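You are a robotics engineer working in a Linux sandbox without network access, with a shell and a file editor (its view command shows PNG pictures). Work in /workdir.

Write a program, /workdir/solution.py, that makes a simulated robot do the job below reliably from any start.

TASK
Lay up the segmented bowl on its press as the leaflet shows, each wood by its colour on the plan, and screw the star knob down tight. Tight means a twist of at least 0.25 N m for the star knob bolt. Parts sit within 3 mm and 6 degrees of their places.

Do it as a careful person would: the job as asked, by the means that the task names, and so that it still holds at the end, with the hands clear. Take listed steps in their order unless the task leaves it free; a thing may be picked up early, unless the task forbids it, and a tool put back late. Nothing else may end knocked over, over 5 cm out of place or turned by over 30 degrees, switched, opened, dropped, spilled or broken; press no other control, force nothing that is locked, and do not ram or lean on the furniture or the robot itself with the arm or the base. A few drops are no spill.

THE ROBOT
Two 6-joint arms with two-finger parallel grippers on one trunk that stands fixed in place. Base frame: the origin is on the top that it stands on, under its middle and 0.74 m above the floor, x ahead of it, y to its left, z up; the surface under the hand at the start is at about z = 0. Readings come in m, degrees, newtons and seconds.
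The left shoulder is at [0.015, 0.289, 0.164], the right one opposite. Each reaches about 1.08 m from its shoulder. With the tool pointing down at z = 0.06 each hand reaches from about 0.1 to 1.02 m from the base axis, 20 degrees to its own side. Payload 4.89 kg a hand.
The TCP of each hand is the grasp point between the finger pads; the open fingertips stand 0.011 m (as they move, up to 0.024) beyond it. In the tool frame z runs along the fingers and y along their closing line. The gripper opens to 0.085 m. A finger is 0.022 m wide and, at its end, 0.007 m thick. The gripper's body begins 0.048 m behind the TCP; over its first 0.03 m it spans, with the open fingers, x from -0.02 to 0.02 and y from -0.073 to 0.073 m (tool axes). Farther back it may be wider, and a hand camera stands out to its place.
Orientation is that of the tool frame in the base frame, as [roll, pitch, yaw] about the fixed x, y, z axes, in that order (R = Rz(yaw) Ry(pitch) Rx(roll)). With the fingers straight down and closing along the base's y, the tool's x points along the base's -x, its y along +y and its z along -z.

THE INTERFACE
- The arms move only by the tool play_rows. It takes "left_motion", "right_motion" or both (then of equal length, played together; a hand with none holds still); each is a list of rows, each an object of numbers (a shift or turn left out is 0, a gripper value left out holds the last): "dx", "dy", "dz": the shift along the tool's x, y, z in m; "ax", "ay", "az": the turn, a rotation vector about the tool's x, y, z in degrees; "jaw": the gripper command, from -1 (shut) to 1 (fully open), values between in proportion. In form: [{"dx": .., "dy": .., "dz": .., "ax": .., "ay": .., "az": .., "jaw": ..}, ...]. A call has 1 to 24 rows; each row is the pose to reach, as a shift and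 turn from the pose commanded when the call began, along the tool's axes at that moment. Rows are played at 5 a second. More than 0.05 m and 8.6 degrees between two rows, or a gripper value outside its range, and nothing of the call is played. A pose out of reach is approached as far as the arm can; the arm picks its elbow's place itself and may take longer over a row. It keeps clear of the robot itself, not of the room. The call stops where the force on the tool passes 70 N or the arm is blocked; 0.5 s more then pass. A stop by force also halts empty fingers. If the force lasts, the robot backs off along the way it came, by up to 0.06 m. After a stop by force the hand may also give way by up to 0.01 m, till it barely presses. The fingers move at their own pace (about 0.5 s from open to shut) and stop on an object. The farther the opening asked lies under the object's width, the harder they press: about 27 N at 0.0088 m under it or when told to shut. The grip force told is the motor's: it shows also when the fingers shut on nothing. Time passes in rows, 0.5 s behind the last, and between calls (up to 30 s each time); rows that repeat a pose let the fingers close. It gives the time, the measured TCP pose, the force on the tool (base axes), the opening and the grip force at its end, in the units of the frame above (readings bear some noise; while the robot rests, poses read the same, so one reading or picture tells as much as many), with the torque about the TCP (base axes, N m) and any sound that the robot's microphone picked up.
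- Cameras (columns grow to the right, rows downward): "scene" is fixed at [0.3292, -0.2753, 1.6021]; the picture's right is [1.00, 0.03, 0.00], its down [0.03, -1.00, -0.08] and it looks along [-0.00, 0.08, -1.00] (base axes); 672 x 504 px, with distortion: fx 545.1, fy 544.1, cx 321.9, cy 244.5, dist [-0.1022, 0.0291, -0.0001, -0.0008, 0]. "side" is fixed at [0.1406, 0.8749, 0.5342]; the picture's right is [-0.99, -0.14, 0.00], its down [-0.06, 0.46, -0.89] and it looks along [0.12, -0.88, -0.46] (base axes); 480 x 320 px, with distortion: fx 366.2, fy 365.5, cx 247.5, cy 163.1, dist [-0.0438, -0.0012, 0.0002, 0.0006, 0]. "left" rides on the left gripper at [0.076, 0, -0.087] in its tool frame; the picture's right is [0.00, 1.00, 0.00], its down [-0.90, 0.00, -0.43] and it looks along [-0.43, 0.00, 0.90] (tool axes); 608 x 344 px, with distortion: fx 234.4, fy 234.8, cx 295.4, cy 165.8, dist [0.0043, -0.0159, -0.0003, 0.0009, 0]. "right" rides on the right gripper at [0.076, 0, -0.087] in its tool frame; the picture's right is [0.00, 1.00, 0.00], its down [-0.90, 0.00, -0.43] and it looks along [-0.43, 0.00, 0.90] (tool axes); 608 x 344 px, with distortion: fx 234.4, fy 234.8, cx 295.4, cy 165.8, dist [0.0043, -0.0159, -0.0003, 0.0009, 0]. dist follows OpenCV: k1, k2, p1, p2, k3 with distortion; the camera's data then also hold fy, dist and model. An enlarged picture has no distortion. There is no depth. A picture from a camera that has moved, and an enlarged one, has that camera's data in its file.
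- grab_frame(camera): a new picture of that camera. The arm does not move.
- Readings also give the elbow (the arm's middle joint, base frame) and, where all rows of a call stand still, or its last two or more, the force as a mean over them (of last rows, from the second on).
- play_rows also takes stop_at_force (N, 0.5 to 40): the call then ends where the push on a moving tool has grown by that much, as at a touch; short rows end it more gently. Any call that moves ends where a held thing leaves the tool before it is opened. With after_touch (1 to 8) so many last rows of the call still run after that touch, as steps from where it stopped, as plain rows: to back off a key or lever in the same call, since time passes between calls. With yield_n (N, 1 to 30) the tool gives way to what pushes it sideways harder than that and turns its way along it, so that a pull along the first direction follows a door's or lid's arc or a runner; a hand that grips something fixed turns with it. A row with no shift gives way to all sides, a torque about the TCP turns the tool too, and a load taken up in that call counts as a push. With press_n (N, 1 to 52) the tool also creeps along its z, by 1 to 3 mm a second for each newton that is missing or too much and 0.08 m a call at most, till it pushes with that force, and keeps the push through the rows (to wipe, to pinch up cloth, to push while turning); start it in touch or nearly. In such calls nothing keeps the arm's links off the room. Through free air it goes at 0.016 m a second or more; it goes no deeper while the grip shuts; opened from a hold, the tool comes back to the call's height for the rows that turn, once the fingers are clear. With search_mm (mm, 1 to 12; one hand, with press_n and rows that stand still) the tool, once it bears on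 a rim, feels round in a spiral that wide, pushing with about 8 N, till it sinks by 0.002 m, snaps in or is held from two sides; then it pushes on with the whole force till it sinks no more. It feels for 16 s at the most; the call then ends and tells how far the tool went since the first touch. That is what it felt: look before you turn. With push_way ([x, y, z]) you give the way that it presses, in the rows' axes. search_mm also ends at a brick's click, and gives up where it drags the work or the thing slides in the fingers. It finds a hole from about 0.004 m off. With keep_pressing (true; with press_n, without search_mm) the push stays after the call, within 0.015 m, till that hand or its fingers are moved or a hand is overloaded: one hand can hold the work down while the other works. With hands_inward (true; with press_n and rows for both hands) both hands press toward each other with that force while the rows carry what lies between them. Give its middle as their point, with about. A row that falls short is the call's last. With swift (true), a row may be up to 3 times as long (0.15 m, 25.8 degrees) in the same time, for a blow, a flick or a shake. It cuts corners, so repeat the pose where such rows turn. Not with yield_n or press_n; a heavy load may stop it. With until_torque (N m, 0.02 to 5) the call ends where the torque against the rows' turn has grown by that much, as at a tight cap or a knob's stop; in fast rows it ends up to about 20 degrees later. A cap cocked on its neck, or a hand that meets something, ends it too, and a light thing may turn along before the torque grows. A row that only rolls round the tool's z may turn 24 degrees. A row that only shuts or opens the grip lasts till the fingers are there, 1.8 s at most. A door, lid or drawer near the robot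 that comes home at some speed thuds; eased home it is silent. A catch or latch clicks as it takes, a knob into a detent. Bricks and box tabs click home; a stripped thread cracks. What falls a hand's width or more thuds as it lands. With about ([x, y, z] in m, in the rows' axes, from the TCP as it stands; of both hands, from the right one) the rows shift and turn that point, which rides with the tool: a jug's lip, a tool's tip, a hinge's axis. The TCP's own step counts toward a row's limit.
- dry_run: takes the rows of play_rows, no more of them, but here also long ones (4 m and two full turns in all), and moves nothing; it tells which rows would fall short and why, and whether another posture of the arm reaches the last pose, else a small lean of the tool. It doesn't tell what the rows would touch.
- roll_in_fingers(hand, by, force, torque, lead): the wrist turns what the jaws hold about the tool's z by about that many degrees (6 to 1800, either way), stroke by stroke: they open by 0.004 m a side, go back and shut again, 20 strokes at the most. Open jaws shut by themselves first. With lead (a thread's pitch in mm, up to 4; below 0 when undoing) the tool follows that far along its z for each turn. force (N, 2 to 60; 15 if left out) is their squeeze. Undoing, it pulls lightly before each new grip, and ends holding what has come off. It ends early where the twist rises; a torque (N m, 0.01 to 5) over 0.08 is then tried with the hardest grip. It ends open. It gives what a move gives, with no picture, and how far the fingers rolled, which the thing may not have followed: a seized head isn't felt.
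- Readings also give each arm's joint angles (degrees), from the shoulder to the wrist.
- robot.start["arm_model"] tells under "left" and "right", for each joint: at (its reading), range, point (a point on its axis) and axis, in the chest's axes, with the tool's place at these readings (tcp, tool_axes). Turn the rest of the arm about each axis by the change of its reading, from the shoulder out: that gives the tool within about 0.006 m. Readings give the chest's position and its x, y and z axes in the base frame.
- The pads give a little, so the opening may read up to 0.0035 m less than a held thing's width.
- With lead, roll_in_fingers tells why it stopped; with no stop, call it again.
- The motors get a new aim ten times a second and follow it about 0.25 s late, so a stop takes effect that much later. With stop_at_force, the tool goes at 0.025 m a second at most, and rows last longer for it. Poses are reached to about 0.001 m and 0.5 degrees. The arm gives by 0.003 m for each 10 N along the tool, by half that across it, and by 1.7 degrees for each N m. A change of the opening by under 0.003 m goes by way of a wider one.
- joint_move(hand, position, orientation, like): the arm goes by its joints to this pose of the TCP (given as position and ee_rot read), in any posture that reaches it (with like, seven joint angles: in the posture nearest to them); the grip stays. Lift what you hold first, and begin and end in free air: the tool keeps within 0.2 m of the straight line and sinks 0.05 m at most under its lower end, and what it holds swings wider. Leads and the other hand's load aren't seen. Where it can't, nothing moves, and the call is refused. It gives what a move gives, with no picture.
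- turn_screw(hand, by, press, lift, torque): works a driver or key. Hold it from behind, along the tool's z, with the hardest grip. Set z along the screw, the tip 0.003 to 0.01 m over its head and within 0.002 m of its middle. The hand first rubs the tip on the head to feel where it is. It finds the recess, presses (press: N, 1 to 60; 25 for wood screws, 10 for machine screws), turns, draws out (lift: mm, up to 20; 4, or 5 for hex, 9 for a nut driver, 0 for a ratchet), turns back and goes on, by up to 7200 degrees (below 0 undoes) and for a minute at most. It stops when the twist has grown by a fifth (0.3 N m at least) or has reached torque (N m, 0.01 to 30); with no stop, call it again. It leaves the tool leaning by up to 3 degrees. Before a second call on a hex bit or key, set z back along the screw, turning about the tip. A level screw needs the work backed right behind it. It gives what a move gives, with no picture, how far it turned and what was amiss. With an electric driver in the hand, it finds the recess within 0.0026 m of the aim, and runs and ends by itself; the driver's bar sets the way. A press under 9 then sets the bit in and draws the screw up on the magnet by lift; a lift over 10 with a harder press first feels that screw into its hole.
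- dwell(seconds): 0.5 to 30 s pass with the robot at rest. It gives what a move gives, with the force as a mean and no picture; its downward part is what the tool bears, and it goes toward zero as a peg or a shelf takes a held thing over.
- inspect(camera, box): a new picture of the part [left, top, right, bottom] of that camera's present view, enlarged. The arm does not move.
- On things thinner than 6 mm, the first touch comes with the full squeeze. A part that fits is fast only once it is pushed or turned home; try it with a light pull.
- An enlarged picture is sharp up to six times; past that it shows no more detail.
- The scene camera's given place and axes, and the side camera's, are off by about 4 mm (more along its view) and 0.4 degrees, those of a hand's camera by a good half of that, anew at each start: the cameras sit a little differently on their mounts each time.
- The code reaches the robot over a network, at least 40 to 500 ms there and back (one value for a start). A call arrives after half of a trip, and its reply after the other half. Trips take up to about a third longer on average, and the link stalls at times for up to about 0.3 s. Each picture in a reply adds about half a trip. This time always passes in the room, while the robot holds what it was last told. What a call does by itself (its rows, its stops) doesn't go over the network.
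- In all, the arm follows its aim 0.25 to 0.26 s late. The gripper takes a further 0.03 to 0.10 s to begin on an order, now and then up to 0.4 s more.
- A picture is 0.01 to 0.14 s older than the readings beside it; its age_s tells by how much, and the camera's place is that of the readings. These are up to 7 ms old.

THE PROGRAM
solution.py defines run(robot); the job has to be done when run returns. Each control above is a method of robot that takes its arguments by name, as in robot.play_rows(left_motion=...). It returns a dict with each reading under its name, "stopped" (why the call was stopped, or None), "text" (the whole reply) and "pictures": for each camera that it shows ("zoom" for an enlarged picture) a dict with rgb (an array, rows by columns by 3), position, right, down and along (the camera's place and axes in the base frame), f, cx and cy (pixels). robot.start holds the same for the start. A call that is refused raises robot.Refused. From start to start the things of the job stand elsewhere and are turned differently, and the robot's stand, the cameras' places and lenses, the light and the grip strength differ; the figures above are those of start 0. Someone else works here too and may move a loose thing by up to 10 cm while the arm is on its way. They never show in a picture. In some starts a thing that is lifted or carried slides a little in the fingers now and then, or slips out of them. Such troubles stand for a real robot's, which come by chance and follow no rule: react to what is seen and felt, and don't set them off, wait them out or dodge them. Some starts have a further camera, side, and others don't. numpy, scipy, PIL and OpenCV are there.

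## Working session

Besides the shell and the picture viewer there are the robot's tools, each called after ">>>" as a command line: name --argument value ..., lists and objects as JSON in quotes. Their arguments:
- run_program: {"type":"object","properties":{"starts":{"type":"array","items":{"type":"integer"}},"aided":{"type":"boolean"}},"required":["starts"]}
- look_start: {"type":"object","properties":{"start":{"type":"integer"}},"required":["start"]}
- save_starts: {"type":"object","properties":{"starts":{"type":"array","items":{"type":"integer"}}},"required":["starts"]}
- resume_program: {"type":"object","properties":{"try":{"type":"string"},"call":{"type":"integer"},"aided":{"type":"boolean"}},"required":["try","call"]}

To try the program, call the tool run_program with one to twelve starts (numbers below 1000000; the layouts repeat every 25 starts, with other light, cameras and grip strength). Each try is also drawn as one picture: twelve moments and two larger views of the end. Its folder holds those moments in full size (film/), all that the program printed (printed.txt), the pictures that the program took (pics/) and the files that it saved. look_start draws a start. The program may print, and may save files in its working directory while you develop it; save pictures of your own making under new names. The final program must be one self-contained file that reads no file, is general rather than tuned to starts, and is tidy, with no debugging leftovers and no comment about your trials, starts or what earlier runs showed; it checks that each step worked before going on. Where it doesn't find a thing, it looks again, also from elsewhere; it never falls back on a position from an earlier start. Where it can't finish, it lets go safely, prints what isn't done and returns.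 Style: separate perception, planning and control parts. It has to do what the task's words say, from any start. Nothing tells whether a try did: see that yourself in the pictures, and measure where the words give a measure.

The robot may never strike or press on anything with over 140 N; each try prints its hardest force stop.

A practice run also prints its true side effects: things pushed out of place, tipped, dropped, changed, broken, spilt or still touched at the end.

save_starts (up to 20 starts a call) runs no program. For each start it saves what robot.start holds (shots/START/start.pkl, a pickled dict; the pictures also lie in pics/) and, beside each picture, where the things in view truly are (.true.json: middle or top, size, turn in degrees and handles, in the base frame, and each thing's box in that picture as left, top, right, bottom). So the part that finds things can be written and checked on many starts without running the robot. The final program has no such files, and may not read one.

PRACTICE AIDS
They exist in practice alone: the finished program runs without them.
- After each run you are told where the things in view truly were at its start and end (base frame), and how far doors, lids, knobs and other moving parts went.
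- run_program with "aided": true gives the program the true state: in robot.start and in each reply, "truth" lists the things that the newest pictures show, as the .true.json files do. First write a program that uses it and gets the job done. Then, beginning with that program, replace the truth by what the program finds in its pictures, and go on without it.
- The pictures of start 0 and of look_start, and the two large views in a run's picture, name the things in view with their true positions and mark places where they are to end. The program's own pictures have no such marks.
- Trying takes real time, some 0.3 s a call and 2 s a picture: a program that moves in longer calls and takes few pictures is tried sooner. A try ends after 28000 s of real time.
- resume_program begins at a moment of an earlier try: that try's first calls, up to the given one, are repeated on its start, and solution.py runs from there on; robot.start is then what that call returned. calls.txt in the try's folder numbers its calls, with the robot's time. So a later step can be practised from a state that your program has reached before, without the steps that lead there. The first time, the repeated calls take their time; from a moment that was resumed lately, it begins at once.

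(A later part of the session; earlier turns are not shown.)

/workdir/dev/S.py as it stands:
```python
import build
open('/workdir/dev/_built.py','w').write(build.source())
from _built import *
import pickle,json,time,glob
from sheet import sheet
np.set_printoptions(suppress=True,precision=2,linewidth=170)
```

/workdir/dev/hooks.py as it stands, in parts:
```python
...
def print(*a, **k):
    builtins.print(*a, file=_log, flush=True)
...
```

```bash
cd /workdir; cat src/21_edges.py src/23_search.py
```

```text
def outline(thing, eye):
    """A thing's edges as seen from a place: points with tangents, in its own frame."""
    eye, edges = carry(inverse(thing.pose), eye), [thing.shape.edges]
    for x, y, bottom, top, radius in thing.shape.rods:
        towards = eye[:2] - (x, y)
        if length(towards) > 1.5 * radius:
            for side in (-1, 1):
                way = bearing(towards) + side * math.degrees(math.acos(radius / length(towards)))
                foot = (x, y, 0) + radius * heading(way)
                edges.append(line(foot + bottom * UP, foot + top * UP, 2.0))
    return np.vstack(edges)


def in_sight(points, eye, things, balls):
    """Which points neither things nor the robot's balls hide from the eye."""
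    rays = unit(eye - points)
    steps = points[:, None] + rays[:, None] * np.array([1, 2, 3.5, 6, 9, 13, 18, 24, 31, 40, 52, 68, 90])[:, None]
    seen = np.ones(len(points), bool)
    for thing in things:
        near = length(steps - thing.centre) < thing.shape.reach
        if near.any():
            seen[np.nonzero(near)[0][thing.distance(steps[near]) < -0.12]] = False
    offsets = balls[None, :, :3] - points[:, None]
    along = np.sum(offsets * rays[:, None], -1)
    between = (along > 0) & (along < length(eye - points)[:, None] - balls[:, 3])
    return seen & ~np.any(between & (np.sum(offsets**2, -1) - along**2 < balls[:, 3] ** 2), 1)


def find_edges(picture, pose, edges, reach, contrast=None):
    """Looks across each model edge, up to reach pixels to either side, for the edge in the picture.

    contrast gives, for each point, the change of colour expected towards the left of its tangent.
    Returns the pixels found, the directions looked along, and where there was an edge.
    """
    pixels = picture.project(carry(pose, edges[:, :3]))
    ahead = picture.project(carry(pose, edges[:, :3] + 0.2 * edges[:, 3:])) - pixels
    along = unit(ahead)
    across = np.c_[along[:, 1], -along[:, 0]]
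    offsets = np.arange(-math.ceil(reach) - 1.5, math.ceil(reach) + 1.6, 0.5)
    profile = 0
    for aside in (-1.5, 0, 1.5):
        where = pixels[:, None] + offsets[:, None] * across[:, None] + aside * along[:, None]
        profile += cv2.remap(picture.smooth, where.astype(np.float32), None, cv2.INTER_CUBIC,
                             borderMode=cv2.BORDER_REPLICATE) / 3
    change, offsets = (profile[:, 4:] - profile[:, :-4]) / 2, offsets[2:-2]
    if contrast is None:
        strength = length(change - 0.6 * change.mean(-1, keepdims=True))
    else:
        strength = np.sum(change * contrast[:, None], -1)
    rows = np.arange(len(edges))
    peaks = (strength[:, 1:-1] >= strength[:, :-2]) & (strength[:, 1:-1] >= strength[:, 2:])
    best = 1 + np.argmax(peaks * strength[:, 1:-1] * np.exp(-(offsets[1:-1] / reach) ** 2), 1)
    before, peak, after = (strength[rows, best + k] for k in (-1, 0, 1))
    found = offsets[best] + 0.25 * (before - after) / np.minimum(before - 2 * peak + after, -1e-6)
    good = peaks[rows, best - 1] & (peak > 0.6 + 0.012 * profile.mean((1, 2)))
    return pixels + np.where(good, found, 0)[:, None] * across, across, good


def rightly_matched(model, found, across, scale):
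    """Which edges found in a picture lie nearer to their own model edge than to one beside it."""
    aside = np.sum((model[None] - model[:, None]) * across[:, None], -1)
    error = np.sum((found - model) * across, 1)[:, None]
    ahead = np.sqrt(np.maximum(length(model[None] - model[:, None]) ** 2 - aside**2, 0))
    rival = (np.abs(across @ across.T) > 0.95) & (ahead < 3 * scale) & (np.abs(aside) > 0.3 * scale + 0.15 * ahead)
    return ~np.any(rival & (np.abs(error - aside) < np.abs(error)), 1)


def solve(misfit, start, spread):
    """The values, near zero as spread says, that make a misfit in pixels small; outliers count little."""
    free = np.flatnonzero(spread)

    def expand(scaled):
        values = np.zeros(len(spread))
        values[free] = scaled * spread[free]
        return values

    def robust(scaled):
        errors = misfit(expand(scaled))
        return np.r_[errors * np.sqrt(np.log1p(errors**2) / np.maximum(errors**2, 1e-12)), 2 * scaled]

    return expand(least_squares(robust, start[free] / spread[free], method="lm", xtol=1e-4, ftol=1e-5).x)


def refine(thing, views, spread, reaches, others=(), axes=None):
    """Fits a thing's edges to views, each a picture with the robot's balls at that moment.

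    spread says how far the pose may be off along and about axes (the thing's own if none are
    given); reaches are the search widths of the rounds, in mm. Returns the thing at its fitted
    pose, and the share of its edges in sight that the pictures bear out.
    """
    axes = thing.pose @ shift(*thing.shape.centre) if axes is None else axes
    held, values, spread = inverse(axes) @ thing.pose, np.zeros(6), np.array(spread, float)

    def pose_for(twist):
        return axes @ from_twist(twist) @ held

    def errors(twist):
        pose = pose_for(twist)
        return [np.sum((picture.project(carry(pose, points)) - pixels) * across, 1)
                for picture, points, pixels, across, _ in matches]

    for reach in reaches:
        trial, matches, beside = Thing(thing.shape, pose_for(values)), [], []
        for picture, balls in views:
            edges, scale = outline(trial, picture.eye), picture.pixels_per_mm(trial.centre)
            points = carry(trial.pose, edges[:, :3])
            apart_from_others = np.all([other.distance(points) > 2 for other in others], 0)
            edges = edges[picture.holds(picture.project(points), 4) & apart_from_others
                          & in_sight(points, picture.eye, [trial, *others], balls)]
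            if len(edges):
                model = picture.project(carry(trial.pose, edges[:, :3]))
                pixels, across, good = find_edges(picture, trial.pose, edges, max(1.5, reach * scale))
                good &= rightly_matched(model, pixels, across, scale)
                matches.append((picture, edges[good, :3], pixels[good], across[good], max(0.8, 0.45 * scale)))
                beside.append(length(model[:, None] - model[good]) < 1.4 * scale)
        if sum(len(match[1]) for match in matches) < 12:
            return thing, 0.0
        values = solve(lambda twist: np.concatenate(errors(twist)), values, spread)
    # Of two edges close beside each other, as at a bevel, a picture may show only one.
    borne_out = np.concatenate([near[:, np.abs(error) < match[4]].any(1)
                                for near, error, match in zip(beside, errors(values), matches)])
    return Thing(thing.shape, pose_for(values)), borne_out.sum() / max(len(borne_out), 0.2 * len(thing.shape.edges))


def quarter_turn(picture, pose, radius, height):
    """The logarithms of the colours round a circle, degree by degree, summed over its four quarters."""
    pixels = picture.project(carry(pose, radius * heading(np.arange(360)) + height * UP))
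    colours = cv2.remap(picture.smooth, pixels[None].astype(np.float32), None, cv2.INTER_LINEAR)
    return np.log(colours + 4).reshape(4, 90, 3).sum(0)


def by_its_holes(picture, ring):
    """The rim ring, turned so that its holes lie on the dark spots of its band."""
    brightness = quarter_turn(picture, ring.pose, RING_HOLES, RING_HEIGHT)[:, 0]
    within, beside = (np.mean([np.roll(brightness, step) for step in steps], 0)
                      for steps in ((-1, 0, 1), (-6, -5, 5, 6)))
    return Thing(RING, ring.pose @ turn("z", np.argmin(within - beside)))


@dataclass
class Plan:
    """The plan on the press. Its frame has a white inner field at 0 degrees; red_at is -22.5 or 22.5."""
    pose: np.ndarray
    red_at: float

    @classmethod
    def read(cls, view, press):
        """The plan as a top view shows it: the rings of fields repeat four times a turn."""
        def phase(fields, weights):
            colours = quarter_turn(view, press.pose, np.mean(fields), PLAN_HEIGHT)
            return math.degrees(np.angle(colours @ weights @ np.exp(4j * np.radians(np.arange(90))))) / 4

        white, red = phase(INNER_FIELDS, (0, 1, 0)), phase(OUTER_FIELDS, (1, -1, 0))
        return cls(press.pose @ turn("z", white), 22.5 if (red - white) % 90 < 45 else -22.5)

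    def seats(self, shape):
        """The poses in which a segment or the rim ring may sit."""
        first = {SHORT_CREAM: 0.0, SHORT_BROWN: 45.0, LONG_CREAM: -self.red_at}.get(shape, self.red_at)
        layer = 2 if shape is RING else int(shape in (LONG_RED, LONG_CREAM))
        place = shift(0, (SHORT_RADIUS, LONG_RADIUS, 0)[layer], DISC_HEIGHT + layer * SEGMENT_HEIGHT)
        return [self.pose @ turn("z", first + 90 * k - 90) @ place for k in range(4)]

    def fields(self):
        """Each kind of field: its colour, its inner and outer radius, and where the first of its four lies."""
        return [("white", *INNER_FIELDS, 0.0), ("brown", *INNER_FIELDS, 45.0),
                ("white", *OUTER_FIELDS, -self.red_at), ("red", *OUTER_FIELDS, self.red_at)]

    def coloured(self, picture):
        """Each kind of field's colour, with the pixels of a picture that look towards it."""
        local = carry(inverse(self.pose), picture.on_level(picture.pixels, PLAN_HEIGHT))
        radius, angle = length(local[..., :2]), np.degrees(np.arctan2(local[..., 1], local[..., 0]))
        return [(colour, (radius > inner) & (radius < outer) & (np.abs((angle - middle + 45) % 90 - 45) < HALF_FIELD))
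                for colour, inner, outer, middle in self.fields()]

    def edges(self):
        """The borders of the fields, each run with the field on its left, and the contrast there."""
        edges, contrast, centre = [], [], PLAN_HEIGHT * UP
        for (colour, inner, outer, middle), k in itertools.product(self.fields(), range(4)):
            wider = -0.7 if colour == "white" else 0.0
            low, high = middle + 90 * k - HALF_FIELD, middle + 90 * k + HALF_FIELD
            sides = [centre + np.outer(ends, heading(way)) + wider * heading(way + aside)
                     for ends, way, aside in (((inner, outer), low, -90), ((outer, inner), high, 90))]
            border = np.vstack([circle(centre, outer + wider, 12, low + 1, high - 1),
                                circle(centre, inner - wider, 12, low + 1, high - 1) * (1, 1, 1, -1, -1, -1),
                                *(line(*side) for side in sides)])
            edges.append(border)
            contrast += [(0, 0, 1) if colour == "white" else (0, -1, 0)] * len(border)
        edges = np.vstack(edges)
        outside_disc = length(edges[:, :2]) > 80
        return edges[outside_disc], np.array(contrast, float)[outside_disc]


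def fit_plan(plan, views, things, camera_spread, reaches):
    """Fits the plan to views, and with it the error of the camera's mounting.

    Returns the plan, that error, and the share of the fields' borders that the pictures bear out.
    """
    edges, contrast = plan.edges()
    spread = np.r_[20, 20, 1.5 * any(camera_spread), 0, 0, 10, camera_spread]
    values = np.zeros(12)

    def errors(trial):
        pose, error = plan.pose @ from_twist(trial[:6]), from_twist(trial[6:])
        return np.concatenate([np.sum((picture.placed(picture.pose @ error).project(carry(pose, points)) - pixels)
                                      * across, 1) for picture, points, pixels, across in matches])

    for reach in reaches:
        pose, matches, count = plan.pose @ from_twist(values[:6]), [], 0
        for picture, balls in views:
            moved = picture.placed(picture.pose @ from_twist(values[6:]))
            points = carry(pose, edges[:, :3])
            seen = moved.holds(moved.project(points), 6) & in_sight(points, moved.eye, things, balls)
            if seen.any():
                width = max(2.0, reach * moved.pixels_per_mm(pose[:3, 3]))
                pixels, across, good = find_edges(moved, pose, edges[seen], width, contrast[seen])
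                matches.append((picture, edges[seen][good, :3], pixels[good], across[good]))
                count += seen.sum()
        if sum(len(match[1]) for match in matches) < 60:
            return plan, np.eye(4), 0.0
        values = solve(errors, values, spread)
    support = np.sum(np.abs(errors(values)) < 1) / count
    return Plan(plan.pose @ from_twist(values[:6]), plan.red_at), from_twist(values[6:]), support


# how often each colour is seen as each colour; then come the plan's white fields and, as a row, anything else
SEEN_AS = np.array([[0.88, 0.04, 0.02, 0.02, 0.01, 0.01, 0.01, 0.01],
                    [0.04, 0.50, 0.20, 0.05, 0.01, 0.07, 0.01, 0.12],
                    [0.01, 0.04, 0.54, 0.28, 0.01, 0.02, 0.01, 0.09],
                    [0.01, 0.02, 0.07, 0.64, 0.16, 0.07, 0.02, 0.01],
                    [0.01, 0.01, 0.02, 0.08, 0.69, 0.13, 0.05, 0.01],
                    [0.01, 0.08, 0.06, 0.05, 0.04, 0.70, 0.05, 0.01],
                    [0.01, 0.01, 0.01, 0.01, 0.04, 0.03, 0.88, 0.01],
                    [0.01, 0.07, 0.13, 0.04, 0.01, 0.02, 0.01, 0.71],
                    [0.10, 0.36, 0.25, 0.10, 0.03, 0.10, 0.05, 0.01]])
CLEAR_SUPPORT = 0.92
CHANCE = np.random.default_rng(0)


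def colour_index(colour):
    return [*COLOURS, "white", "mixed"].index(colour)


def evidence(view, shape, backdrop):
    """For each pixel, from -1 to 1, how much better the shape explains its colour than the backdrop does."""
    picture, balls = view
    odds = np.clip(np.log(SEEN_AS[colour_index(shape.colour)] / SEEN_AS) / 2, -1, 1).astype(np.float32)
    labels, fields, blue = colour_labels(picture), backdrop == colour_index("white"), picture.tints[..., 1]
    light = fields & np.isin(labels, [colour_index("grey"), colour_index("cream")])
    if light.any():
        labels[light & (np.abs(blue - np.median(blue[light])) < 0.06)] = colour_index("white")
    return odds[backdrop, labels] * (picture.rgb.any(-1) & ~robot_silhouette(picture, balls))


def likely_places(view, shape, backdrop, most):
    """The pixels round which a picture shows most of a shape's colour that nothing known explains."""
    picture = view[0]
    size = 0.35 * min(shape.reach, 40.0) * picture.pixels_per_mm(picture.eye * (1, 1, 0))
    promise, pixels = cv2.GaussianBlur(np.maximum(evidence(view, shape, backdrop), -0.3), (0, 0), size), []
    promise[backdrop == colour_index("mixed")] = 0
    for _ in range(most):
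        _, peak, _, pixel = cv2.minMaxLoc(promise)
        if peak > 0.18:
            pixels.append(pixel)
            cv2.circle(promise, pixel, round(4 * size), 0.0, -1)
    return pixels


def covering_poses(thing, pictures, evidences, spread, axes, most):
    """Different poses, within spread of a thing's along and about axes, in which it covers most evidence."""
    held, spread = inverse(axes) @ thing.pose, np.array(spread, float)
    points, normals = carry(held, thing.shape.surface[0]), thing.shape.surface[1] @ held[:3, :3].T

    def scores(twists):
        turns = (axes[:3, :3] @ Rotation.from_rotvec(twists[:, 3:], degrees=True).as_matrix()).swapaxes(1, 2)
        places, outward = points @ turns + carry(axes, twists[:, :3])[:, None], normals @ turns
        total = 0.1 * np.minimum(places[..., 2].min(1) + 1.5, 0)
        for picture, values in zip(pictures, evidences):
            rays = picture.eye - places
            areas = np.maximum(np.sum(outward * rays, -1), 0) / length(rays) ** 3
            covered = cv2.remap(values, picture.project(places).astype(np.float32), None, cv2.INTER_LINEAR)
            total += 4 * length(picture.eye - thing.centre) ** 2 * np.mean(areas * covered, 1) / len(pictures)
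        return total

    twists = CHANCE.uniform(-spread, spread, (300 * most, 6))
    for step, kept in zip(np.geomspace(0.3, 0.012, 20), np.geomspace(20 * most, 4 * most, 20).astype(int)):
        twists = twists[np.argsort(-scores(twists))[:kept]]
        trials = twists[:, None] + CHANCE.normal(0, step, (kept, 10, 6)) * np.minimum(spread, 80)
        trials = np.concatenate([twists[:, None], np.clip(trials, -1.5 * spread, 1.5 * spread)], 1)
        twists = trials[np.arange(kept), scores(trials.reshape(-1, 6)).reshape(kept, -1).argmax(1)]
    poses = []
    for twist in twists[np.argsort(-scores(twists))]:
        pose = Thing(thing.shape, axes @ from_twist(twist) @ held).tidied().pose
        if len(poses) < most and all(np.any(np.greater(apart(pose, other), (3, 8))) for other in poses):
            poses.append(pose)
    return poses


def sunk(thing, others):
    """Whether a pose would put a thing into the table or into another thing."""
    points = carry(thing.pose, np.vstack([thing.shape.surface[0], thing.shape.corners]))
    return min([points[:, 2].min()] + [other.distance(points).min() for other in others]) < -5


def supported(thing, others):
    """Whether a thing touches the table or another thing."""
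    points = carry(thing.pose, thing.shape.skin)
    return min([points[:, 2].min()] + [other.distance(points).min() for other in others]) < 4


def colour_score(thing, views, world):
    """The mean evidence of the pixels that a thing would cover."""
    return np.mean(np.concatenate([evidence(view, thing.shape, world.backdrop(view[0]))[silhouette(view[0], thing)]
                                   for view in views] + [[0.0]]))


def search(thing, views, world, wide, narrow, axes, most=4):
    """Finds a thing by its colour within a wide spread, then by its edges within a narrow one.

    Returns the best fit and its support.
    """
    others = world.near(thing, 90)
    evidences = [evidence(view, thing.shape, world.backdrop(view[0], thing)) for view in views]
    poses = covering_poses(thing, [picture for picture, _ in views], evidences, wide, axes, most)
    fits = [refine(Thing(thing.shape, pose), views, narrow, (4.0, 2.5, 1.5, 0.8, 0.5), others,
                   axes @ shift(*carry(inverse(axes), carry(pose, carry(inverse(thing.pose), axes[:3, 3])))))
            for pose in poses]
    return max((fit for fit in fits if not sunk(fit[0], others)), key=lambda fit: fit[1], default=(thing, 0.0))


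def follow(thing, views, world, narrow, reaches, wide, axes):
    """A thing's pose near the believed one, or None. Where its edges do not fit clearly, the search is wider."""
    fit = refine(thing, views, narrow, reaches, world.near(thing), axes)
    if fit[1] < CLEAR_SUPPORT:
        searched = search(thing, views, world, wide, narrow, axes)
        fit = searched if searched[1] > fit[1] + 0.05 else fit
    return fit[0].pose if fit[1] > thing.shape.least_support else None


def at_rest(thing, view, world, doubt):
    """The pose of a thing that rests within doubt mm of where it is believed to be."""
    narrow = np.array([doubt, doubt, 1.5, 0.7, 0.7, doubt * bool(thing.shape.period)])
    reaches = [reach for reach in (6.0, 3.0) if reach <= doubt] + [1.5, 0.8, 0.5]
    return follow(thing, [view], world, narrow, reaches, narrow * (1.5, 1.5, 0.5, 0.5, 0.5, 1.5), frame(thing.centre))


def in_hand(thing, views, world, tool):
    """The pose of a thing that the pads hold: it may have slid between them, or turned about their line."""
    believed = thing.pose
    for swing in (0, -8, 8, -16, 16):
        thing.pose = tool @ turn("y", swing) @ inverse(tool) @ believed
        pose = follow(thing, views, world, (3, 0.8, 3, 1.5, 5, 1.5), (4, 2, 1, 0.6), (14, 1, 14, 4, 30, 2), tool)
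        if pose is not None:
            break
    thing.pose = believed
    return pose


def hunting_leeway(shape):
    """How far from a suspect place a part is searched for."""
    return 15 + 0.6 * shape.reach


def guesses(shape, place, world):
    """Poses near a place from which to search for a fallen part, each with its spread: any pose, or one of rest."""
    leeway, tilt = hunting_leeway(shape), 50 if shape in (RING, PLATE) else 180
    tumbled = (frame(place - shape.heart), (leeway, leeway, 35, tilt, tilt, tilt))
    yield tumbled
    if shape is BOLT and length(place[:2] - world.plan.pose[:2, 3]) < leeway:
        for height in (20, 80):
            yield shift(*world.plan.pose[:2, 3], world.stack_top() + height), (20, 20, 25, 10, 10, 0)
    for level, rest in itertools.product(world.levels_near(place), shape.rests):
        yield frame((*(place - carry(rest, shape.heart))[:2], level)) @ rest, (leeway, leeway, 2, 0, 0, 180)
    yield from [tumbled] * 3


def anywhere(shape, place, views, world):
    """A part that lies near a place in any pose, fitted to views from several sides; None if none fits."""
    thing, support, colour = None, shape.least_support, -1.0
    for tried, (pose, spread) in enumerate(guesses(shape, place, world)):
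        fit, borne_out = search(Thing(shape, pose), views, world, spread, (4, 4, 4, 8, 8, 8),
                                frame(carry(pose, shape.heart)), 12 if spread[3] else 5)
        if shape is RING:
            fit = by_its_holes(views[0][0], fit.tidied())
            fit, borne_out = refine(fit, views, (2,) * 6, (1.5, 0.8), world.near(fit))
        coloured = colour_score(fit, views, world)
        if coloured > 0.25 and borne_out > support and supported(fit, world.near(fit)):
            thing, support = fit.tidied(), borne_out
        colour = max(colour, coloured)
        if support > shape.least_support + 0.22 or (tried > 2 and colour < 0.1):
            break
    return thing
```

```bash
cd /workdir; ls runs | tail -30; d=$(ls -d runs/027*102* | head -1); cat $d/printed.txt; ls $d; tail -n +585 $d/calls.txt | head -150 | cut -c1-200
```

```text
023_start63
023_start64
023_start66
023_start67
023_start68
023_start69
024_start68
025_start75
025_start77
025_start79
025_start80
025_start82
025_start84
025_start86
025_start88
025_start90
025_start93
026_start84
027_start100
027_start102
027_start104
027_start105
027_start107
027_start112
027_start115
027_start20
027_start21
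027_start22
027_start23
027_start24
seated: short cream segment, 0.4 mm and 0.2 degrees from its place
seated: short cream segment, 0.8 mm and 0.2 degrees from its place
seated: short cream segment, 0.5 mm and 0.2 degrees from its place
seated: short cream segment, 0.8 mm and 0.4 degrees from its place
seated: short brown segment, 0.3 mm and 0.1 degrees from its place
seated: short brown segment, 0.4 mm and 0.2 degrees from its place
seated: short brown segment, 0.4 mm and 0.4 degrees from its place
seated: short brown segment, 0.6 mm and 0.3 degrees from its place
seated: long red segment, 0.4 mm and 0.4 degrees from its place
trouble: the long red segment is not where it was
seated: long red segment, 0.7 mm and 0.3 degrees from its place
seated: long red segment, 0.7 mm and 0.2 degrees from its place
seated: long red segment, 1.0 mm and 0.4 degrees from its place
seated: long cream segment, 0.8 mm and 0.4 degrees from its place
seated: long cream segment, 0.4 mm and 0.2 degrees from its place
seated: long cream segment, 1.0 mm and 0.3 degrees from its place
seated: long cream segment, 0.6 mm and 0.3 degrees from its place
seated: rim ring, 0.8 mm and 0.4 degrees from its place
seated: pressure plate, 0.7 mm and 0.1 degrees from its place
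seated: washer, 0.6 mm and 0.1 degrees from its place
trouble: the star knob bolt does not go onto its seat
tightened: star knob, by 1365 degrees to a twist of 0.63 N m
done: the bowl is laid up and the star knob is tight
calls.txt
film
film.png
pics
printed.txt
solution.py
585 1044.0 s play_rows
586 1049.2 s play_rows
587 1054.1 s play_rows
588 1059.1 s play_rows
589 1062.6 s play_rows
590 1062.8 s inspect
591 1063.1 s inspect
592 1063.3 s inspect
593 1063.6 s inspect
594 1063.9 s inspect
595 1064.2 s inspect
596 1064.4 s inspect
597 1064.7 s inspect
598 1065.0 s inspect
599 1074.6 s play_rows
600 1079.7 s play_rows
601 1084.5 s play_rows
602 1087.0 s play_rows
603 1087.2 s inspect
604 1092.2 s play_rows
605 1094.5 s play_rows
606 1094.7 s inspect
607 1098.1 s play_rows
608 1098.2 s inspect
609 1109.7 s play_rows
610 1114.6 s play_rows
611 1119.6 s play_rows
612 1122.9 s play_rows
613 1127.9 s play_rows
614 1132.8 s play_rows
615 1137.7 s play_rows
616 1137.9 s inspect
617 1143.4 s play_rows
618 1143.6 s inspect
619 1146.6 s play_rows
620 1147.5 s play_rows
621 1148.3 s play_rows
622 1148.5 s inspect
623 1151.3 s play_rows
624 1152.8 s play_rows
625 1154.0 s play_rows
626 1159.3 s play_rows
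627 1161.4 s play_rows
628 1166.6 s play_rows
629 1171.6 s play_rows
630 1173.0 s play_rows
631 1173.2 s inspect
632 1178.3 s play_rows
633 1183.9 s play_rows
634 1186.2 s play_rows
635 1186.4 s inspect
636 1188.9 s play_rows
637 1194.1 s play_rows
638 1199.0 s play_rows
639 1200.5 s play_rows
640 1200.7 s inspect
641 1205.9 s play_rows
642 1211.0 s play_rows
643 1212.4 s play_rows
644 1212.6 s inspect
645 1214.9 s play_rows
646 1215.8 s play_rows
647 1216.7 s play_rows
648 1219.8 s play_rows
649 1221.6 s play_rows
650 1223.5 s play_rows
651 1225.0 s play_rows
652 1226.1 s play_rows
653 1231.1 s play_rows
654 1236.7 s play_rows
655 1242.2 s play_rows
656 1247.3 s play_rows
657 1252.2 s play_rows
658 1255.9 s play_rows
659 1257.8 s play_rows
660 1259.5 s play_rows
661 1261.4 s play_rows
662 1262.3 s play_rows
663 1264.0 s play_rows
664 1266.0 s play_rows
665 1268.3 s play_rows
666 1269.2 s play_rows
667 1271.8 s play_rows
668 1276.2 s play_rows
669 1279.9 s play_rows
670 1282.8 s play_rows
671 1285.7 s play_rows
672 1286.5 s play_rows
673 1289.4 s play_rows
674 1293.1 s play_rows
675 1297.6 s play_rows
676 1300.2 s play_rows
677 1303.1 s play_rows
678 1304.0 s play_rows
679 1304.9 s play_rows
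680 1305.8 s play_rows
681 1307.9 s play_rows
682 1311.6 s play_rows
683 1316.0 s play_rows
684 1318.2 s play_rows
685 1321.1 s play_rows
686 1322.0 s play_rows
687 1323.9 s play_rows
688 1328.4 s play_rows
689 1332.8 s play_rows
690 1335.1 s play_rows
691 1338.0 s play_rows
692 1338.8 s play_rows
693 1339.7 s play_rows
694 1340.6 s play_rows
695 1341.5 s play_rows
696 1342.4 s play_rows
697 1344.5 s play_rows
698 1348.2 s play_rows
699 1354.2 s play_rows
700 1356.4 s play_rows
701 1359.3 s play_rows
702 1360.2 s play_rows
703 1361.1 s play_rows
704 1362.0 s play_rows
705 1362.9 s play_rows
706 1363.8 s play_rows
707 1365.9 s play_rows
708 1370.0 s play_rows
709 1370.9 s play_rows
710 1371.8 s play_rows
711 1372.6 s play_rows
712 1373.5 s play_rows
713 1374.4 s play_rows
714 1375.3 s play_rows
715 1376.2 s play_rows
716 1377.1 s play_rows
717 1378.0 s play_rows
718 1378.8 s play_rows
719 1379.7 s play_rows
720 1380.6 s play_rows
721 1381.5 s play_rows
722 1382.4 s play_rows
723 1383.3 s play_rows
724 1384.2 s play_rows
725 1385.1 s play_rows
726 1386.0 s play_rows
727 1387.6 s play_rows
728 1388.5 s play_rows
729 1389.4 s play_rows
730 1390.3 s play_rows
731 1391.2 s play_rows
732 1392.0 s play_rows
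733 1392.9 s play_rows
734 1393.8 s play_rows
```

```bash
cd /workdir; d=runs/027_start102; ls $d/pics | grep png | tail -45 | tr '\n' ' '; ls $d/film; cat dev/hooks.py; cat dev/q32.py; cat dev/p5.py; cat dev/res.py; cat dev/t6.py; cat dev/t7.py
```

```text
503_zoom.png 506_zoom.png 510_zoom.png 516_zoom.png 518_zoom.png 524_zoom.png 526_zoom.png 529_zoom.png 535_zoom.png 537_zoom.png 545_zoom.png 547_zoom.png 551_zoom.png 557_zoom.png 559_zoom.png 567_zoom.png 577_zoom.png 579_zoom.png 584_zoom.png 591_zoom.png 595_zoom.png 602_zoom.png 605_zoom.png 612_zoom.png 622_zoom.png 634_zoom.png 643_zoom.png 644_zoom.png 645_zoom.png 646_zoom.png 647_zoom.png 648_zoom.png 649_zoom.png 650_zoom.png 651_zoom.png 657_zoom.png 660_zoom.png 662_zoom.png 670_zoom.png 672_zoom.png 677_zoom.png 686_zoom.png 690_zoom.png 695_zoom.png 700_zoom.png 00_0s.png
01_45s.png
02_102s.png
03_163s.png
04_232s.png
05_334s.png
06_513s.png
07_711s.png
08_882s.png
09_1032s.png
10_1276s.png
11_1453s.png
import pickle, time as _time, builtins, traceback
np.set_printoptions(suppress=True, precision=2, linewidth=200)
_log = open('log.txt', 'w')
_n = [0]
LIMIT = 2600
def print(*a, **k):
    builtins.print(*a, file=_log, flush=True)
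_call = Link.call
def _logged(self, control, **a):
    _n[0] += 1
    r = _call(self, control, **a)
    if r.get('time_s', 0) > LIMIT: raise SystemError('time limit of the practice run')
    if control not in ('inspect',):
        extra = {k: v for k, v in a.items() if 'motion' not in k}
        rows = [len(v) for k, v in a.items() if 'motion' in k]
        if r.get('stopped') or control != 'play_rows' or any('sound' in k or 'hear' in k for k in r) or 'press_n' in a:
            print(f'   [{_n[0]} t={r.get("time_s")}] {control} {rows} {extra} ->', ' | '.join(l for l in r['text'].split('\n') if not l.startswith(('time_s','left_','right_','chest')) and 'joints allow' not in l)[:420].replace('the force on the tool changed by as much as was asked; the commanded pose now lies on the row\'s line, as far along as the tool got','FORCE'))
    return r
Link.call = _logged
_fits = [0]
def _record(kind, thing, out, support, views, others, **more):
    _fits[0] += 1
    print(f'   fit{_fits[0]} call{_n[0]} {thing.shape.name} sup {support:.2f} {kind} moved', to_twist(inverse(thing.pose) @ out.pose), 'at', out.pose[:3, 3])
    ims = []
    for pic, balls in views:
        im = pic.rgb.copy()
        for t, col in ((thing, (0, 120, 255)), (out, (255, 0, 255))):
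            P = carry(t.pose, outline(t, pic.eye)[:, :3])
            for u in pic.project(P[in_sight(P, pic.eye, [t, *others], balls)]):
                if abs(u).max() < 4000: cv2.circle(im, tuple(np.round(u * 8).astype(int)), 8 if t is out else 4, col, -1, cv2.LINE_AA, 3)
        ims.append(im)
    cv2.imwrite(f'fit{_fits[0]:03d}.jpg', np.vstack([cv2.resize(i, (608, i.shape[0] * 608 // i.shape[1])) for i in ims])[..., ::-1])
    pickle.dump(dict(shape=thing.shape.name, pose=thing.pose, out=out.pose, views=[((cv2.imencode('.png', p.rgb)[1], p.pose, p.focal, p.centre, p.table_tint), b) for p, b in views],
                     others=[(o.shape.name, o.pose) for o in others], **more), open(f'fit{_fits[0]:03d}.pkl', 'wb'))
_refine, _follow, _anywhere, _all = refine, follow, anywhere, []
def refine(*a):
    r = _refine(*a); _all.append(r); return r
def follow(thing, views, world, narrow, reaches, wide, axes):
    _all.clear()
    pose = _follow(thing, views, world, narrow, reaches, wide, axes)
    out, support = next((r for r in _all if r[0].pose is pose), max(_all, key=lambda r: r[1]))
    _record(('' if len(_all) == 1 else f'SEARCHED({_all[0][1]:.2f})') + ('' if pose is not None else ' REJECTED'), thing, out, support, views, world.near(thing), spread=narrow, reaches=reaches, axes=axes)
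    return pose
def anywhere(shape, place, views, world):
    _all.clear()
    thing = _anywhere(shape, place, views, world)
    out, support = max(_all, key=lambda r: r[1])
    _record('ANYWHERE' + ('' if thing else ' REJECTED'), Thing(shape, frame(place)), thing or out, support, views, world.near(out), place=place)
    return thing
_fit_plan = fit_plan
def fit_plan(plan, views, *a):
    r = _fit_plan(plan, views, *a)
    print('   plan', len(views), to_twist(r[0].pose), r[0].red_at, 'cam', to_twist(r[1]), round(r[2], 2))
    return r
def save_state(job, name):
    w = job.world
    pickle.dump(dict(cam={s: a.camera_error for s, a in job.arms.items()}, tint={s: a.table_tint for s, a in job.arms.items()}, stake=w.loose.index(job.at_stake) if job.at_stake in w.loose else None, scene=job.scene_error, plan=(w.plan.pose, w.plan.red_at), working=job.working, n=_n[0],
                     start={k: (v if k != 'pictures' else {c: {**p, 'rgb': np.asarray(p['rgb']).shape} for c, p in v.items()}) for k, v in job.link.robot.start.items() if k in ('pictures', 'arm_model', 'chest position')},
                     load=job.load and w.loose.index(job.load), held=job.held,
                     **{k: [(t.shape.name, t.pose) for t in getattr(w, k)] for k in ('fixtures', 'loose', 'seated')}), open(name + '.pkl', 'wb'))
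SHAPES = {s.name: s for s in (*COUNTS, HOLDER, LEAFLET, PRESS, UNSEEN, MAST, ROOM, ARM_BASE)}
def load_state(robot, blob):
    import base64
    d = pickle.loads(base64.b64decode(blob))
    st = d['start']
    for p in st['pictures'].values(): p['rgb'] = np.zeros(p['rgb'], np.uint8)
    class R:
        start = {**robot.start, **st}
        def __getattr__(self, k): return getattr(robot, k)
    job = Job(R()); w = job.world
    _n[0] = d['n']
    job.link.call('dwell', seconds=0.5)
    w.plan = Plan(*d['plan']); w.room = Thing(ROOM, shift(*w.plan.pose[:2, 3]))
    for s, a in job.arms.items(): a.camera_error = d['cam'][s]; a.table_tint = d.get('tint', {}).get(s)
    job.scene_error, job.working, job.ready = d['scene'], d['working'], True
    for k in ('fixtures', 'loose', 'seated'): setattr(w, k, [Thing(SHAPES[n], p) for n, p in d[k]])
    if d['held'] is not None: job.load, job.held = w.loose[d['load']], d['held']
    if d.get('stake') is not None: job.at_stake = w.loose[d['stake']]
    return job
def _wrap(name):
    f = getattr(Job, name)
    def g(self, *a, **k):
        if self.ready:
            save_state(self, f'state{_n[0]:04d}'); print(f'-- {name} after call {_n[0]} t={self.link.reading["time_s"]} real={_time.time() - _t0:.0f} cpu={_time.process_time():.0f}')
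        return f(self, *a, **k)
    setattr(Job, name, g)
_t0 = _time.time()
for _name in ('transfer_next', 'free_hand', 'tighten'): _wrap(_name)
_find_loose = World.find_loose
def _fl(self, view, balls, doubt):
    _find_loose(self, view, balls, doubt)
    print('   survey', _n[0], 'missing', [s.name for s in self.missing()], 'low', [(t.shape.name, round(getattr(t, 'score', 1), 2)) for t in self.loose if getattr(t, 'score', 1) < 0.6])
    im = view.rgb.copy()
    for o in self.loose + self.fixtures:
        cv2.drawContours(im, cv2.findContours(silhouette(view, o).astype(np.uint8), cv2.RETR_LIST, cv2.CHAIN_APPROX_NONE)[0], -1, (255, 0, 255), 1)
    cv2.imwrite(f'survey{_n[0]:04d}.jpg', im[..., ::-1])
    pickle.dump(((cv2.imencode('.png', view.rgb)[1], view.pose, view.focal, view.centre), balls), open(f'survey{_n[0]:04d}.pkl', 'wb'))
World.find_loose = _fl
_run = run
def run(robot):
    try: _run(robot)
    except Exception:
        print(traceback.format_exc()); raise
    finally:
        print('END real', round(_time.time() - _t0), 'cpu', round(_time.process_time()))
from L import *
def load(f):
    j=json.load(open(f[:-4]+'.json'));rgb=cv2.imread(f)[...,::-1].copy()
    if 'dist' in j and any(j['dist']):
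        K=np.array([[j['f'],0,j['cx']],[0,j.get('fy',j['f']),j['cy']],[0,0,1]]);N=K.copy();N[1,1]=j['f']
        rgb=cv2.undistort(rgb,K,np.array(j['dist']),None,N)
    return Picture.from_reply({**j,'rgb':rgb})
if __name__=='__main__':
    ims=[]
    for d in [f'/workdir/shots/{n}' for n in (0,3,6,7,8,15,17,23)]+[f'/workdir/runs/027_start{n}' for n in (20,22,24,115)]:
        v=top_view([load(d+'/pics/000_scene.png')],(120,480),(-560,-200),1.0)
        im=v.rgb.copy()
        for x in range(150,480,50):
            for y in range(-550,-200,50): cv2.circle(im,tuple(np.round(v.project(np.array([x,y,0.]))).astype(int)),1,(255,255,0),-1)
        cv2.circle(im,tuple(np.round(v.project(np.array([60,-420,0.]))).astype(int)),219,(255,0,255),1)
        cv2.putText(im,d.split('/')[-1],(4,16),0,.55,(255,255,0),1);ims.append(im)
    cv2.imwrite('a.png',np.vstack([np.hstack(ims[i:i+4]) for i in (0,4,8)])[...,::-1])
# offline: plan the whole job with all routes
from L import *
import sys
for s in sys.argv[1:]:
    w,P,v=state(s,sorted(glob.glob(rd(s)+'/state0*'))[0][-13:-4]);t0=time.time();out=[];Q={k:PARKED for k in P.chains};side=None
    def go(sd,goal,opening=85,load=None,held=None,name=''):
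        ch=P.chains[sd];j=goal if goal.ndim==1 else ch.joints(goal)[0];o='left' if sd=='right' else 'right'
        t=time.time();r=P.space(sd,opening,load,held,arm_balls(P.chains[o],Q[o],60)).route(Q[sd],j)
        if r is None: out.append(f'NOROUTE({sd} {name})')
        elif time.time()-t>1.5: out.append(f'slow({sd} {name} {time.time()-t:.0f})')
        if r is not None and load is not None:
            sp=P.space(sd,opening,load,held);T=ch.tools(sp.sweep(r));L_=length(np.diff(T[:,:3,3],axis=0)).sum()
        Q[sd]=j
    middle=w.plan.pose[:3,3]+PLAN_HEIGHT*UP
    for sd in P.chains:
        tools=np.array([frame(middle)@turn("z",yaw)@turn("y",tilt)@DOWN@shift(z=-d) for yaw,tilt,d in CALIBRATION_VIEWS])
        tools=tools[P.space(sd,85).room_along(tools)>TRAVEL_MARGIN]
        for t in tools[np.argsort(P.chains[sd].joints(tools)[:,5])]: go(sd,t,name='cal')
        go(sd,PARKED,name='park')
    while w.unseated() and len(out)<40:
        shape=w.unseated()[0]
        try: tr,final=P.next_transfer(shape,side)
        except Trouble as e: out.append(str(e));break
        if side and side!=tr.side: go(side,PARKED,40,name='park')
        side=tr.side;th=tr.thing;tool=th.pose@tr.grip.tool
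        out.append(f"{side[0]}{tr.cost:.0f}"+('' if final else f"[{th.shape.name} w{tr.grip.width:.0f}]"))
        go(side,tool@shift(z=-HOVER),tr.opening,name='hover');Q[side]=P.chains[side].joints(shift(z=10)@tool@shift(z=10-HOVER))[0]
        th.pose=shift(z=waiting_height(shape) if final else 45)@tr.target
        go(side,th.pose@tr.grip.tool,tr.grip.width,th,inverse(tr.grip.tool),name='carry')
        if final and shape is BOLT:
            h='left' if side=='right' else 'right';tool=th.pose@tr.grip.tool
            t1=time.time();T=list(itertools.islice(P.crosswise(h,th.centre,tool[:3,1],arm_balls(P.chains[side],Q[side],50)),1))
            out.append(f'side {abs(unit((T[0]@CAMERA_MOUNT)[:3,3]-th.centre)@tool[:3,1]):.2f} {time.time()-t1:.0f}s' if T else 'NOSIDE')
        th.pose=tr.target;Q[side]=P.chains[side].joints(th.pose@tr.grip.tool@shift(z=-HOVER))[0]
        if final:w.note_seated(th)
    go(side,PARKED,name='end')
    print(s,round(time.time()-t0),[x.name for x in w.missing()],' '.join(out),flush=True)
# python res.py RUN STATE main.py : builds a solution that resumes from a saved state
import sys,glob,base64,pickle,build
d=glob.glob(f'/workdir/runs/{sys.argv[1]}*')[0]
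b=open(f'{d}/{sys.argv[2]}.pkl','rb').read()
open('/workdir/solution.py','w').write(build.source(['/workdir/dev/hooks.py',sys.argv[3]])+f'\nBLOB={base64.b64encode(b)!r}\n')
compile(open('/workdir/solution.py').read(),'s','exec')
print(d.split('/')[-1],'call',pickle.loads(b)['n'])
def run(robot):
    try:
        job = load_state(robot, BLOB)
        job.note_shaken(); job.free_hand(); job.survey()
        job.tighten = lambda: setattr(job, 'tight', True)
        job.carry_out()
    except Exception: print(traceback.format_exc())
    print('END real', round(_time.time() - _t0), 'cpu', round(_time.process_time()))
# stress test: lets go of loads at random points of the carry
_R = [None]
_go = Job.go
def _dropping_go(self, arm, goal, opening=None):
    if _R[0] is None: _R[0] = np.random.default_rng(int(abs(self.link.robot.start['pictures']['scene']['position'][0]) * 1e6) + SEED)
    load = self.load if arm.side == self.working else None
    if load is None or getattr(load.shape, 'drops', 0) >= 1 or _R[0].random() > (0.08 if load.shape in SEGMENTS else 0.45):
        return _go(self, arm, goal, opening)
    load.shape.drops = getattr(load.shape, 'drops', 0) + 1
    joints = goal if goal.ndim == 1 else arm.chain.joints(goal)[0]
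    space = self.planner.space(arm.side, arm.opening, load, self.held, self.other(arm).balls)
    way = space.route(arm.joints, joints)
    poses = []
    for leg in zip(way, way[1:]): poses += thinned(arm.chain.tools(space.sweep(np.array(leg), 4.0)))
    k = int(_R[0].integers(1, len(poses) + 1))
    if k > 3: arm.play(poses[:k - 3])
    rows = arm._rows(poses[max(0, k - 3):k] + [poses[k - 1]] * 4)
    r = next(iter(rows.values()))
    r[-5]['jaw'] = float(min(1, 2 * (arm.opening + 10) / 85 - 1)); r[-1]['jaw'] = -1.0
    self.link.call('play_rows', **rows)
    print('DROPPED', load.shape.name, (arm.pose @ self.held)[:3, 3], k, len(poses))
    raise Trouble('test drop')
Job.go = _dropping_go
_call2 = Link.call
def _truth(self, control, **a):
    r = _call2(self, control, **a)
    if control == 'inspect' and a.get('camera') == 'scene' and r.get('truth'):
        open('truth.txt', 'a').write(f'{_n[0]} {r["truth"]}\n')
    return r
Link.call = _truth
SEED = 2
LIMIT = 3000
```

```bash
cd /workdir/dev; cat > q34.py <<'E'
from q32 import *
d='/workdir/runs/027_start102/pics/'
ims=[]
for n in (559,567,577,579,584,591,595,602,605,612,622,634,657,660,662,670):
    im=cv2.imread(d+f'{n}_zoom.png'); im=cv2.resize(im,(480,int(im.shape[0]*480/im.shape[1])))[:290]
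    im=np.pad(im,((0,290-im.shape[0]),(0,0),(0,0)))
    cv2.putText(im,str(n),(4,20),0,.7,(0,255,255),2);ims.append(im)
cv2.imwrite('a.png',np.vstack([np.hstack(ims[i:i+4]) for i in range(0,16,4)]))
E
python q34.py; cat L.py; cat /workdir/runs/027_start102/pics/602_zoom.json
```

```text
from S import *
SHAPES = {s.name: s for s in (*COUNTS, HOLDER, LEAFLET, PRESS, UNSEEN, MAST, ROOM, ARM_BASE)}
def rd(run): return glob.glob(f'/workdir/runs/{run}*')[0]
def state(run,name):
    d=pickle.load(open(f'{rd(run)}/{name}.pkl','rb'));st=d['start']
    ch={s:Chain(1000*np.add(st['chest position'],st['arm_model'][s]['point'][0])) for s in('left','right')}
    w=World([c.shoulder for c in ch.values()]);w.plan=Plan(*d['plan']);w.room=Thing(ROOM,shift(*w.plan.pose[:2,3]))
    for k in ('fixtures','loose','seated'): setattr(w,k,[Thing(SHAPES[n],p) for n,p in d[k]])
    return w,Planner(w,ch),d
def pic(t): return Picture(cv2.imdecode(t[0],1),*t[1:])
def fitdata(run,n):
    d=pickle.load(open(f'{rd(run)}/fit{n:03d}.pkl','rb'))
    d['views']=[(pic(p),b) for p,b in d['views']];d['others']=[Thing(SHAPES[n],p) for n,p in d['others']];d['thing']=Thing(SHAPES[d['shape']],d['pose'])
    return d
def survey(run,n):
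    p,b=pickle.load(open(f'{rd(run)}/survey{n:04d}.pkl','rb'));return pic(p),b
{"position": [0.3782, 0.0708, 0.2508], "right": [1.0, 0.0057, 0.0006], "down": [-0.0002, -0.0796, 0.9968], "along": [0.0058, -0.9968, -0.0796], "f": 296.6, "cx": 307.7, "cy": 210.0, "age_s": 0.042}
```

View /workdir/dev/a.png

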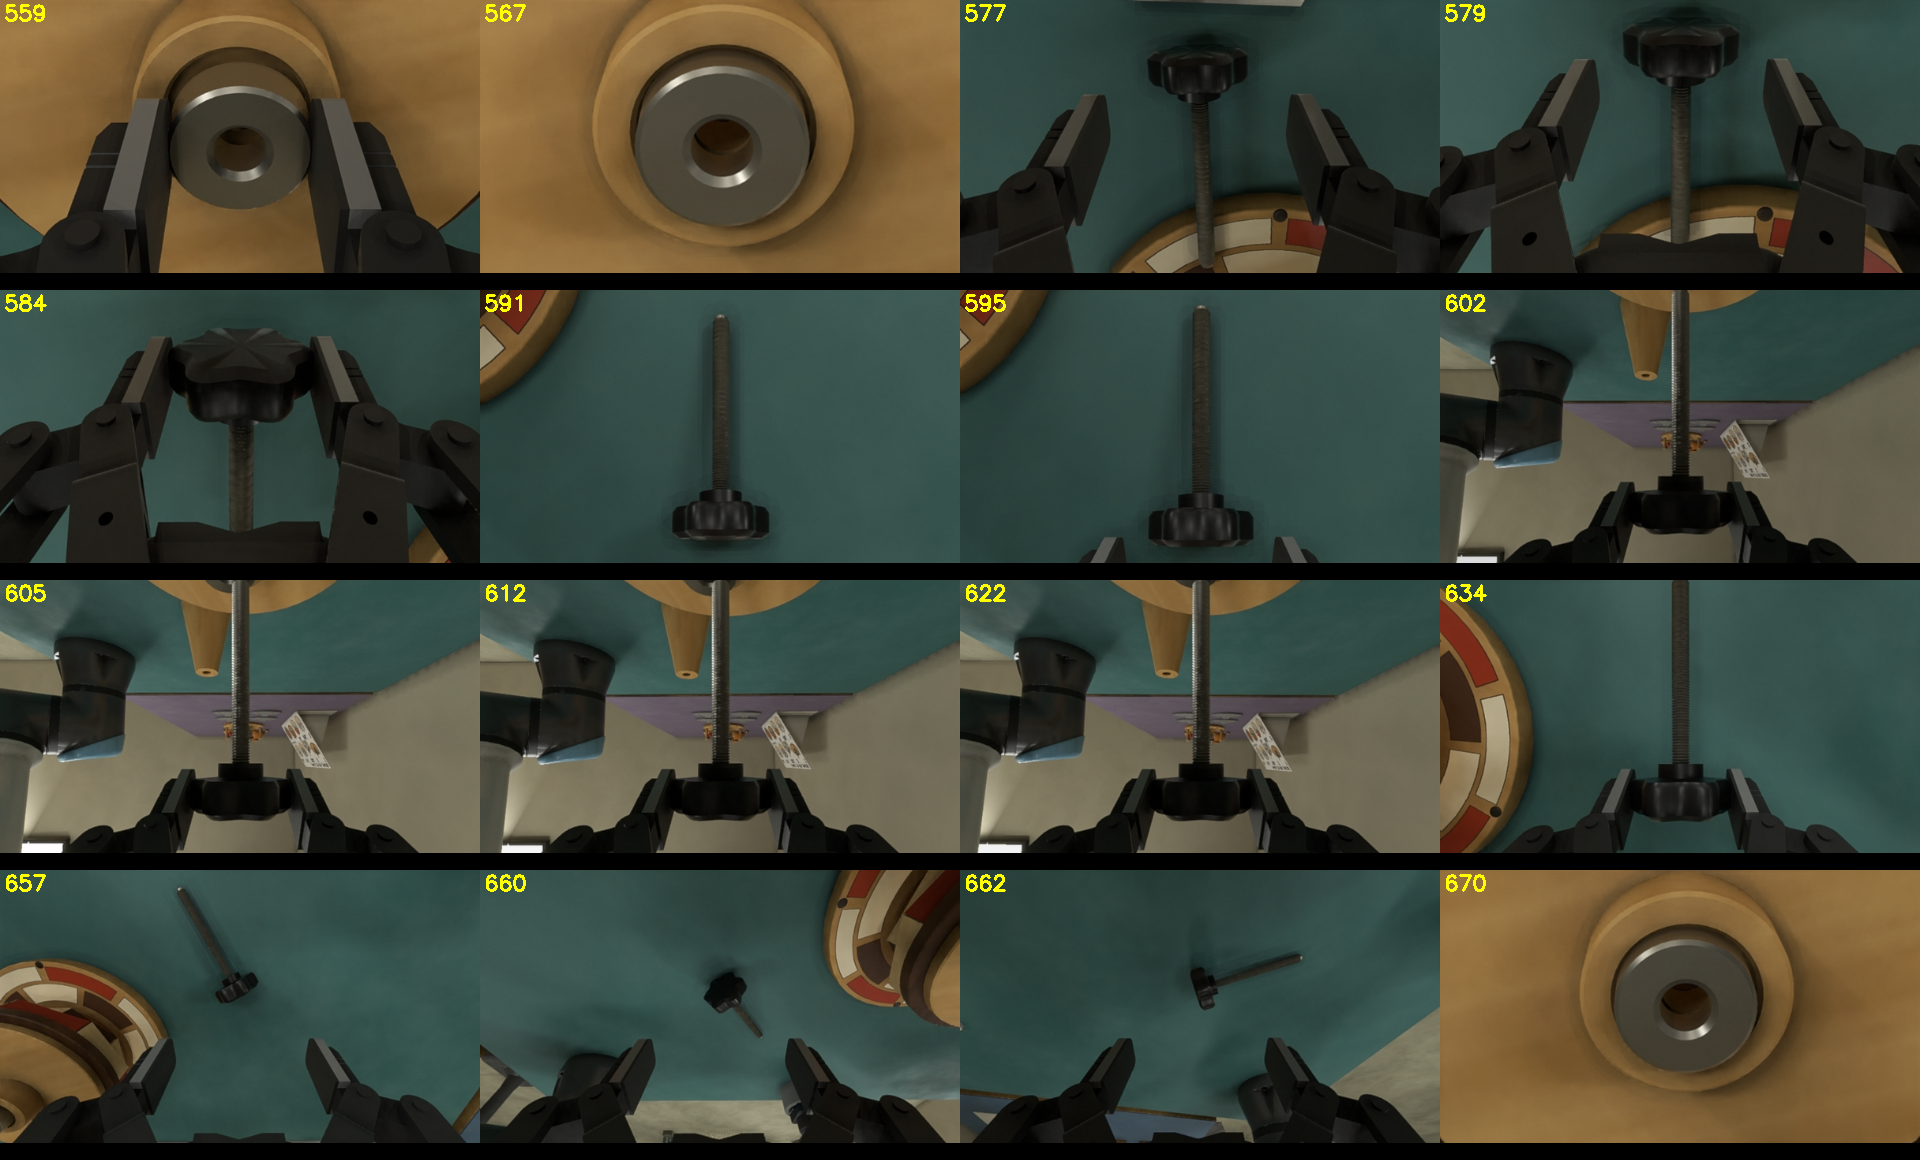

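```bash
cd /workdir/dev; sed -n 520,592p /workdir/runs/027_start102/calls.txt | awk '{printf "%s %s %s | ", $1,$2,$4}'; python - <<'E'
import cv2,numpy as np
d='/workdir/runs/027_start102/'
a=[cv2.imread(d+'film/'+f) for f in ('08_882s.png','09_1032s.png')]
print(a[0].shape)
b=[cv2.resize(cv2.imread(d+f'pics/{n}_zoom.png'),None,fx=a[0].shape[1]/608,fy=a[0].shape[1]/608) for n in (657,660)]
cv2.imwrite('a.png',np.vstack([np.hstack(a),np.hstack(b)]))
E
```

```text
520 888.1 play_rows | 521 893.8 play_rows | 522 895.8 play_rows | 523 901.6 play_rows | 524 907.2 play_rows | 525 912.1 play_rows | 526 913.8 play_rows | 527 914.0 inspect | 528 916.9 play_rows | 529 917.0 inspect | 530 919.6 play_rows | 531 921.1 play_rows | 532 922.8 play_rows | 533 924.7 play_rows | 534 924.9 inspect | 535 928.6 play_rows | 536 930.1 play_rows | 537 931.2 play_rows | 538 936.9 play_rows | 539 940.0 play_rows | 540 940.2 inspect | 541 943.0 play_rows | 542 943.9 play_rows | 543 944.8 play_rows | 544 945.0 inspect | 545 947.8 play_rows | 546 949.3 play_rows | 547 950.8 play_rows | 548 956.1 play_rows | 549 959.0 play_rows | 550 961.4 play_rows | 551 961.6 inspect | 552 963.9 play_rows | 553 966.2 play_rows | 554 966.4 inspect | 555 968.0 play_rows | 556 968.9 play_rows | 557 970.2 play_rows | 558 971.9 play_rows | 559 972.8 play_rows | 560 975.2 play_rows | 561 975.4 inspect | 562 977.4 play_rows | 563 978.2 play_rows | 564 979.1 play_rows | 565 980.0 play_rows | 566 981.3 play_rows | 567 998.4 play_rows | 568 999.3 play_rows | 569 1001.7 play_rows | 570 1001.9 inspect | 571 1003.8 play_rows | 572 1004.6 play_rows | 573 1005.5 play_rows | 574 1006.4 play_rows | 575 1007.6 play_rows | 576 1024.9 play_rows | 577 1025.8 play_rows | 578 1026.7 play_rows | 579 1032.2 play_rows | 580 1035.2 play_rows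 | 581 1035.4 inspect | 582 1038.9 play_rows | 583 1040.4 play_rows | 584 1041.5 play_rows | 585 1044.0 play_rows | 586 1049.2 play_rows | 587 1054.1 play_rows | 588 1059.1 play_rows | 589 1062.6 play_rows | 590 1062.8 inspect | 591 1063.1 inspect | 592 1063.3 inspect | (400, 640, 3)
```

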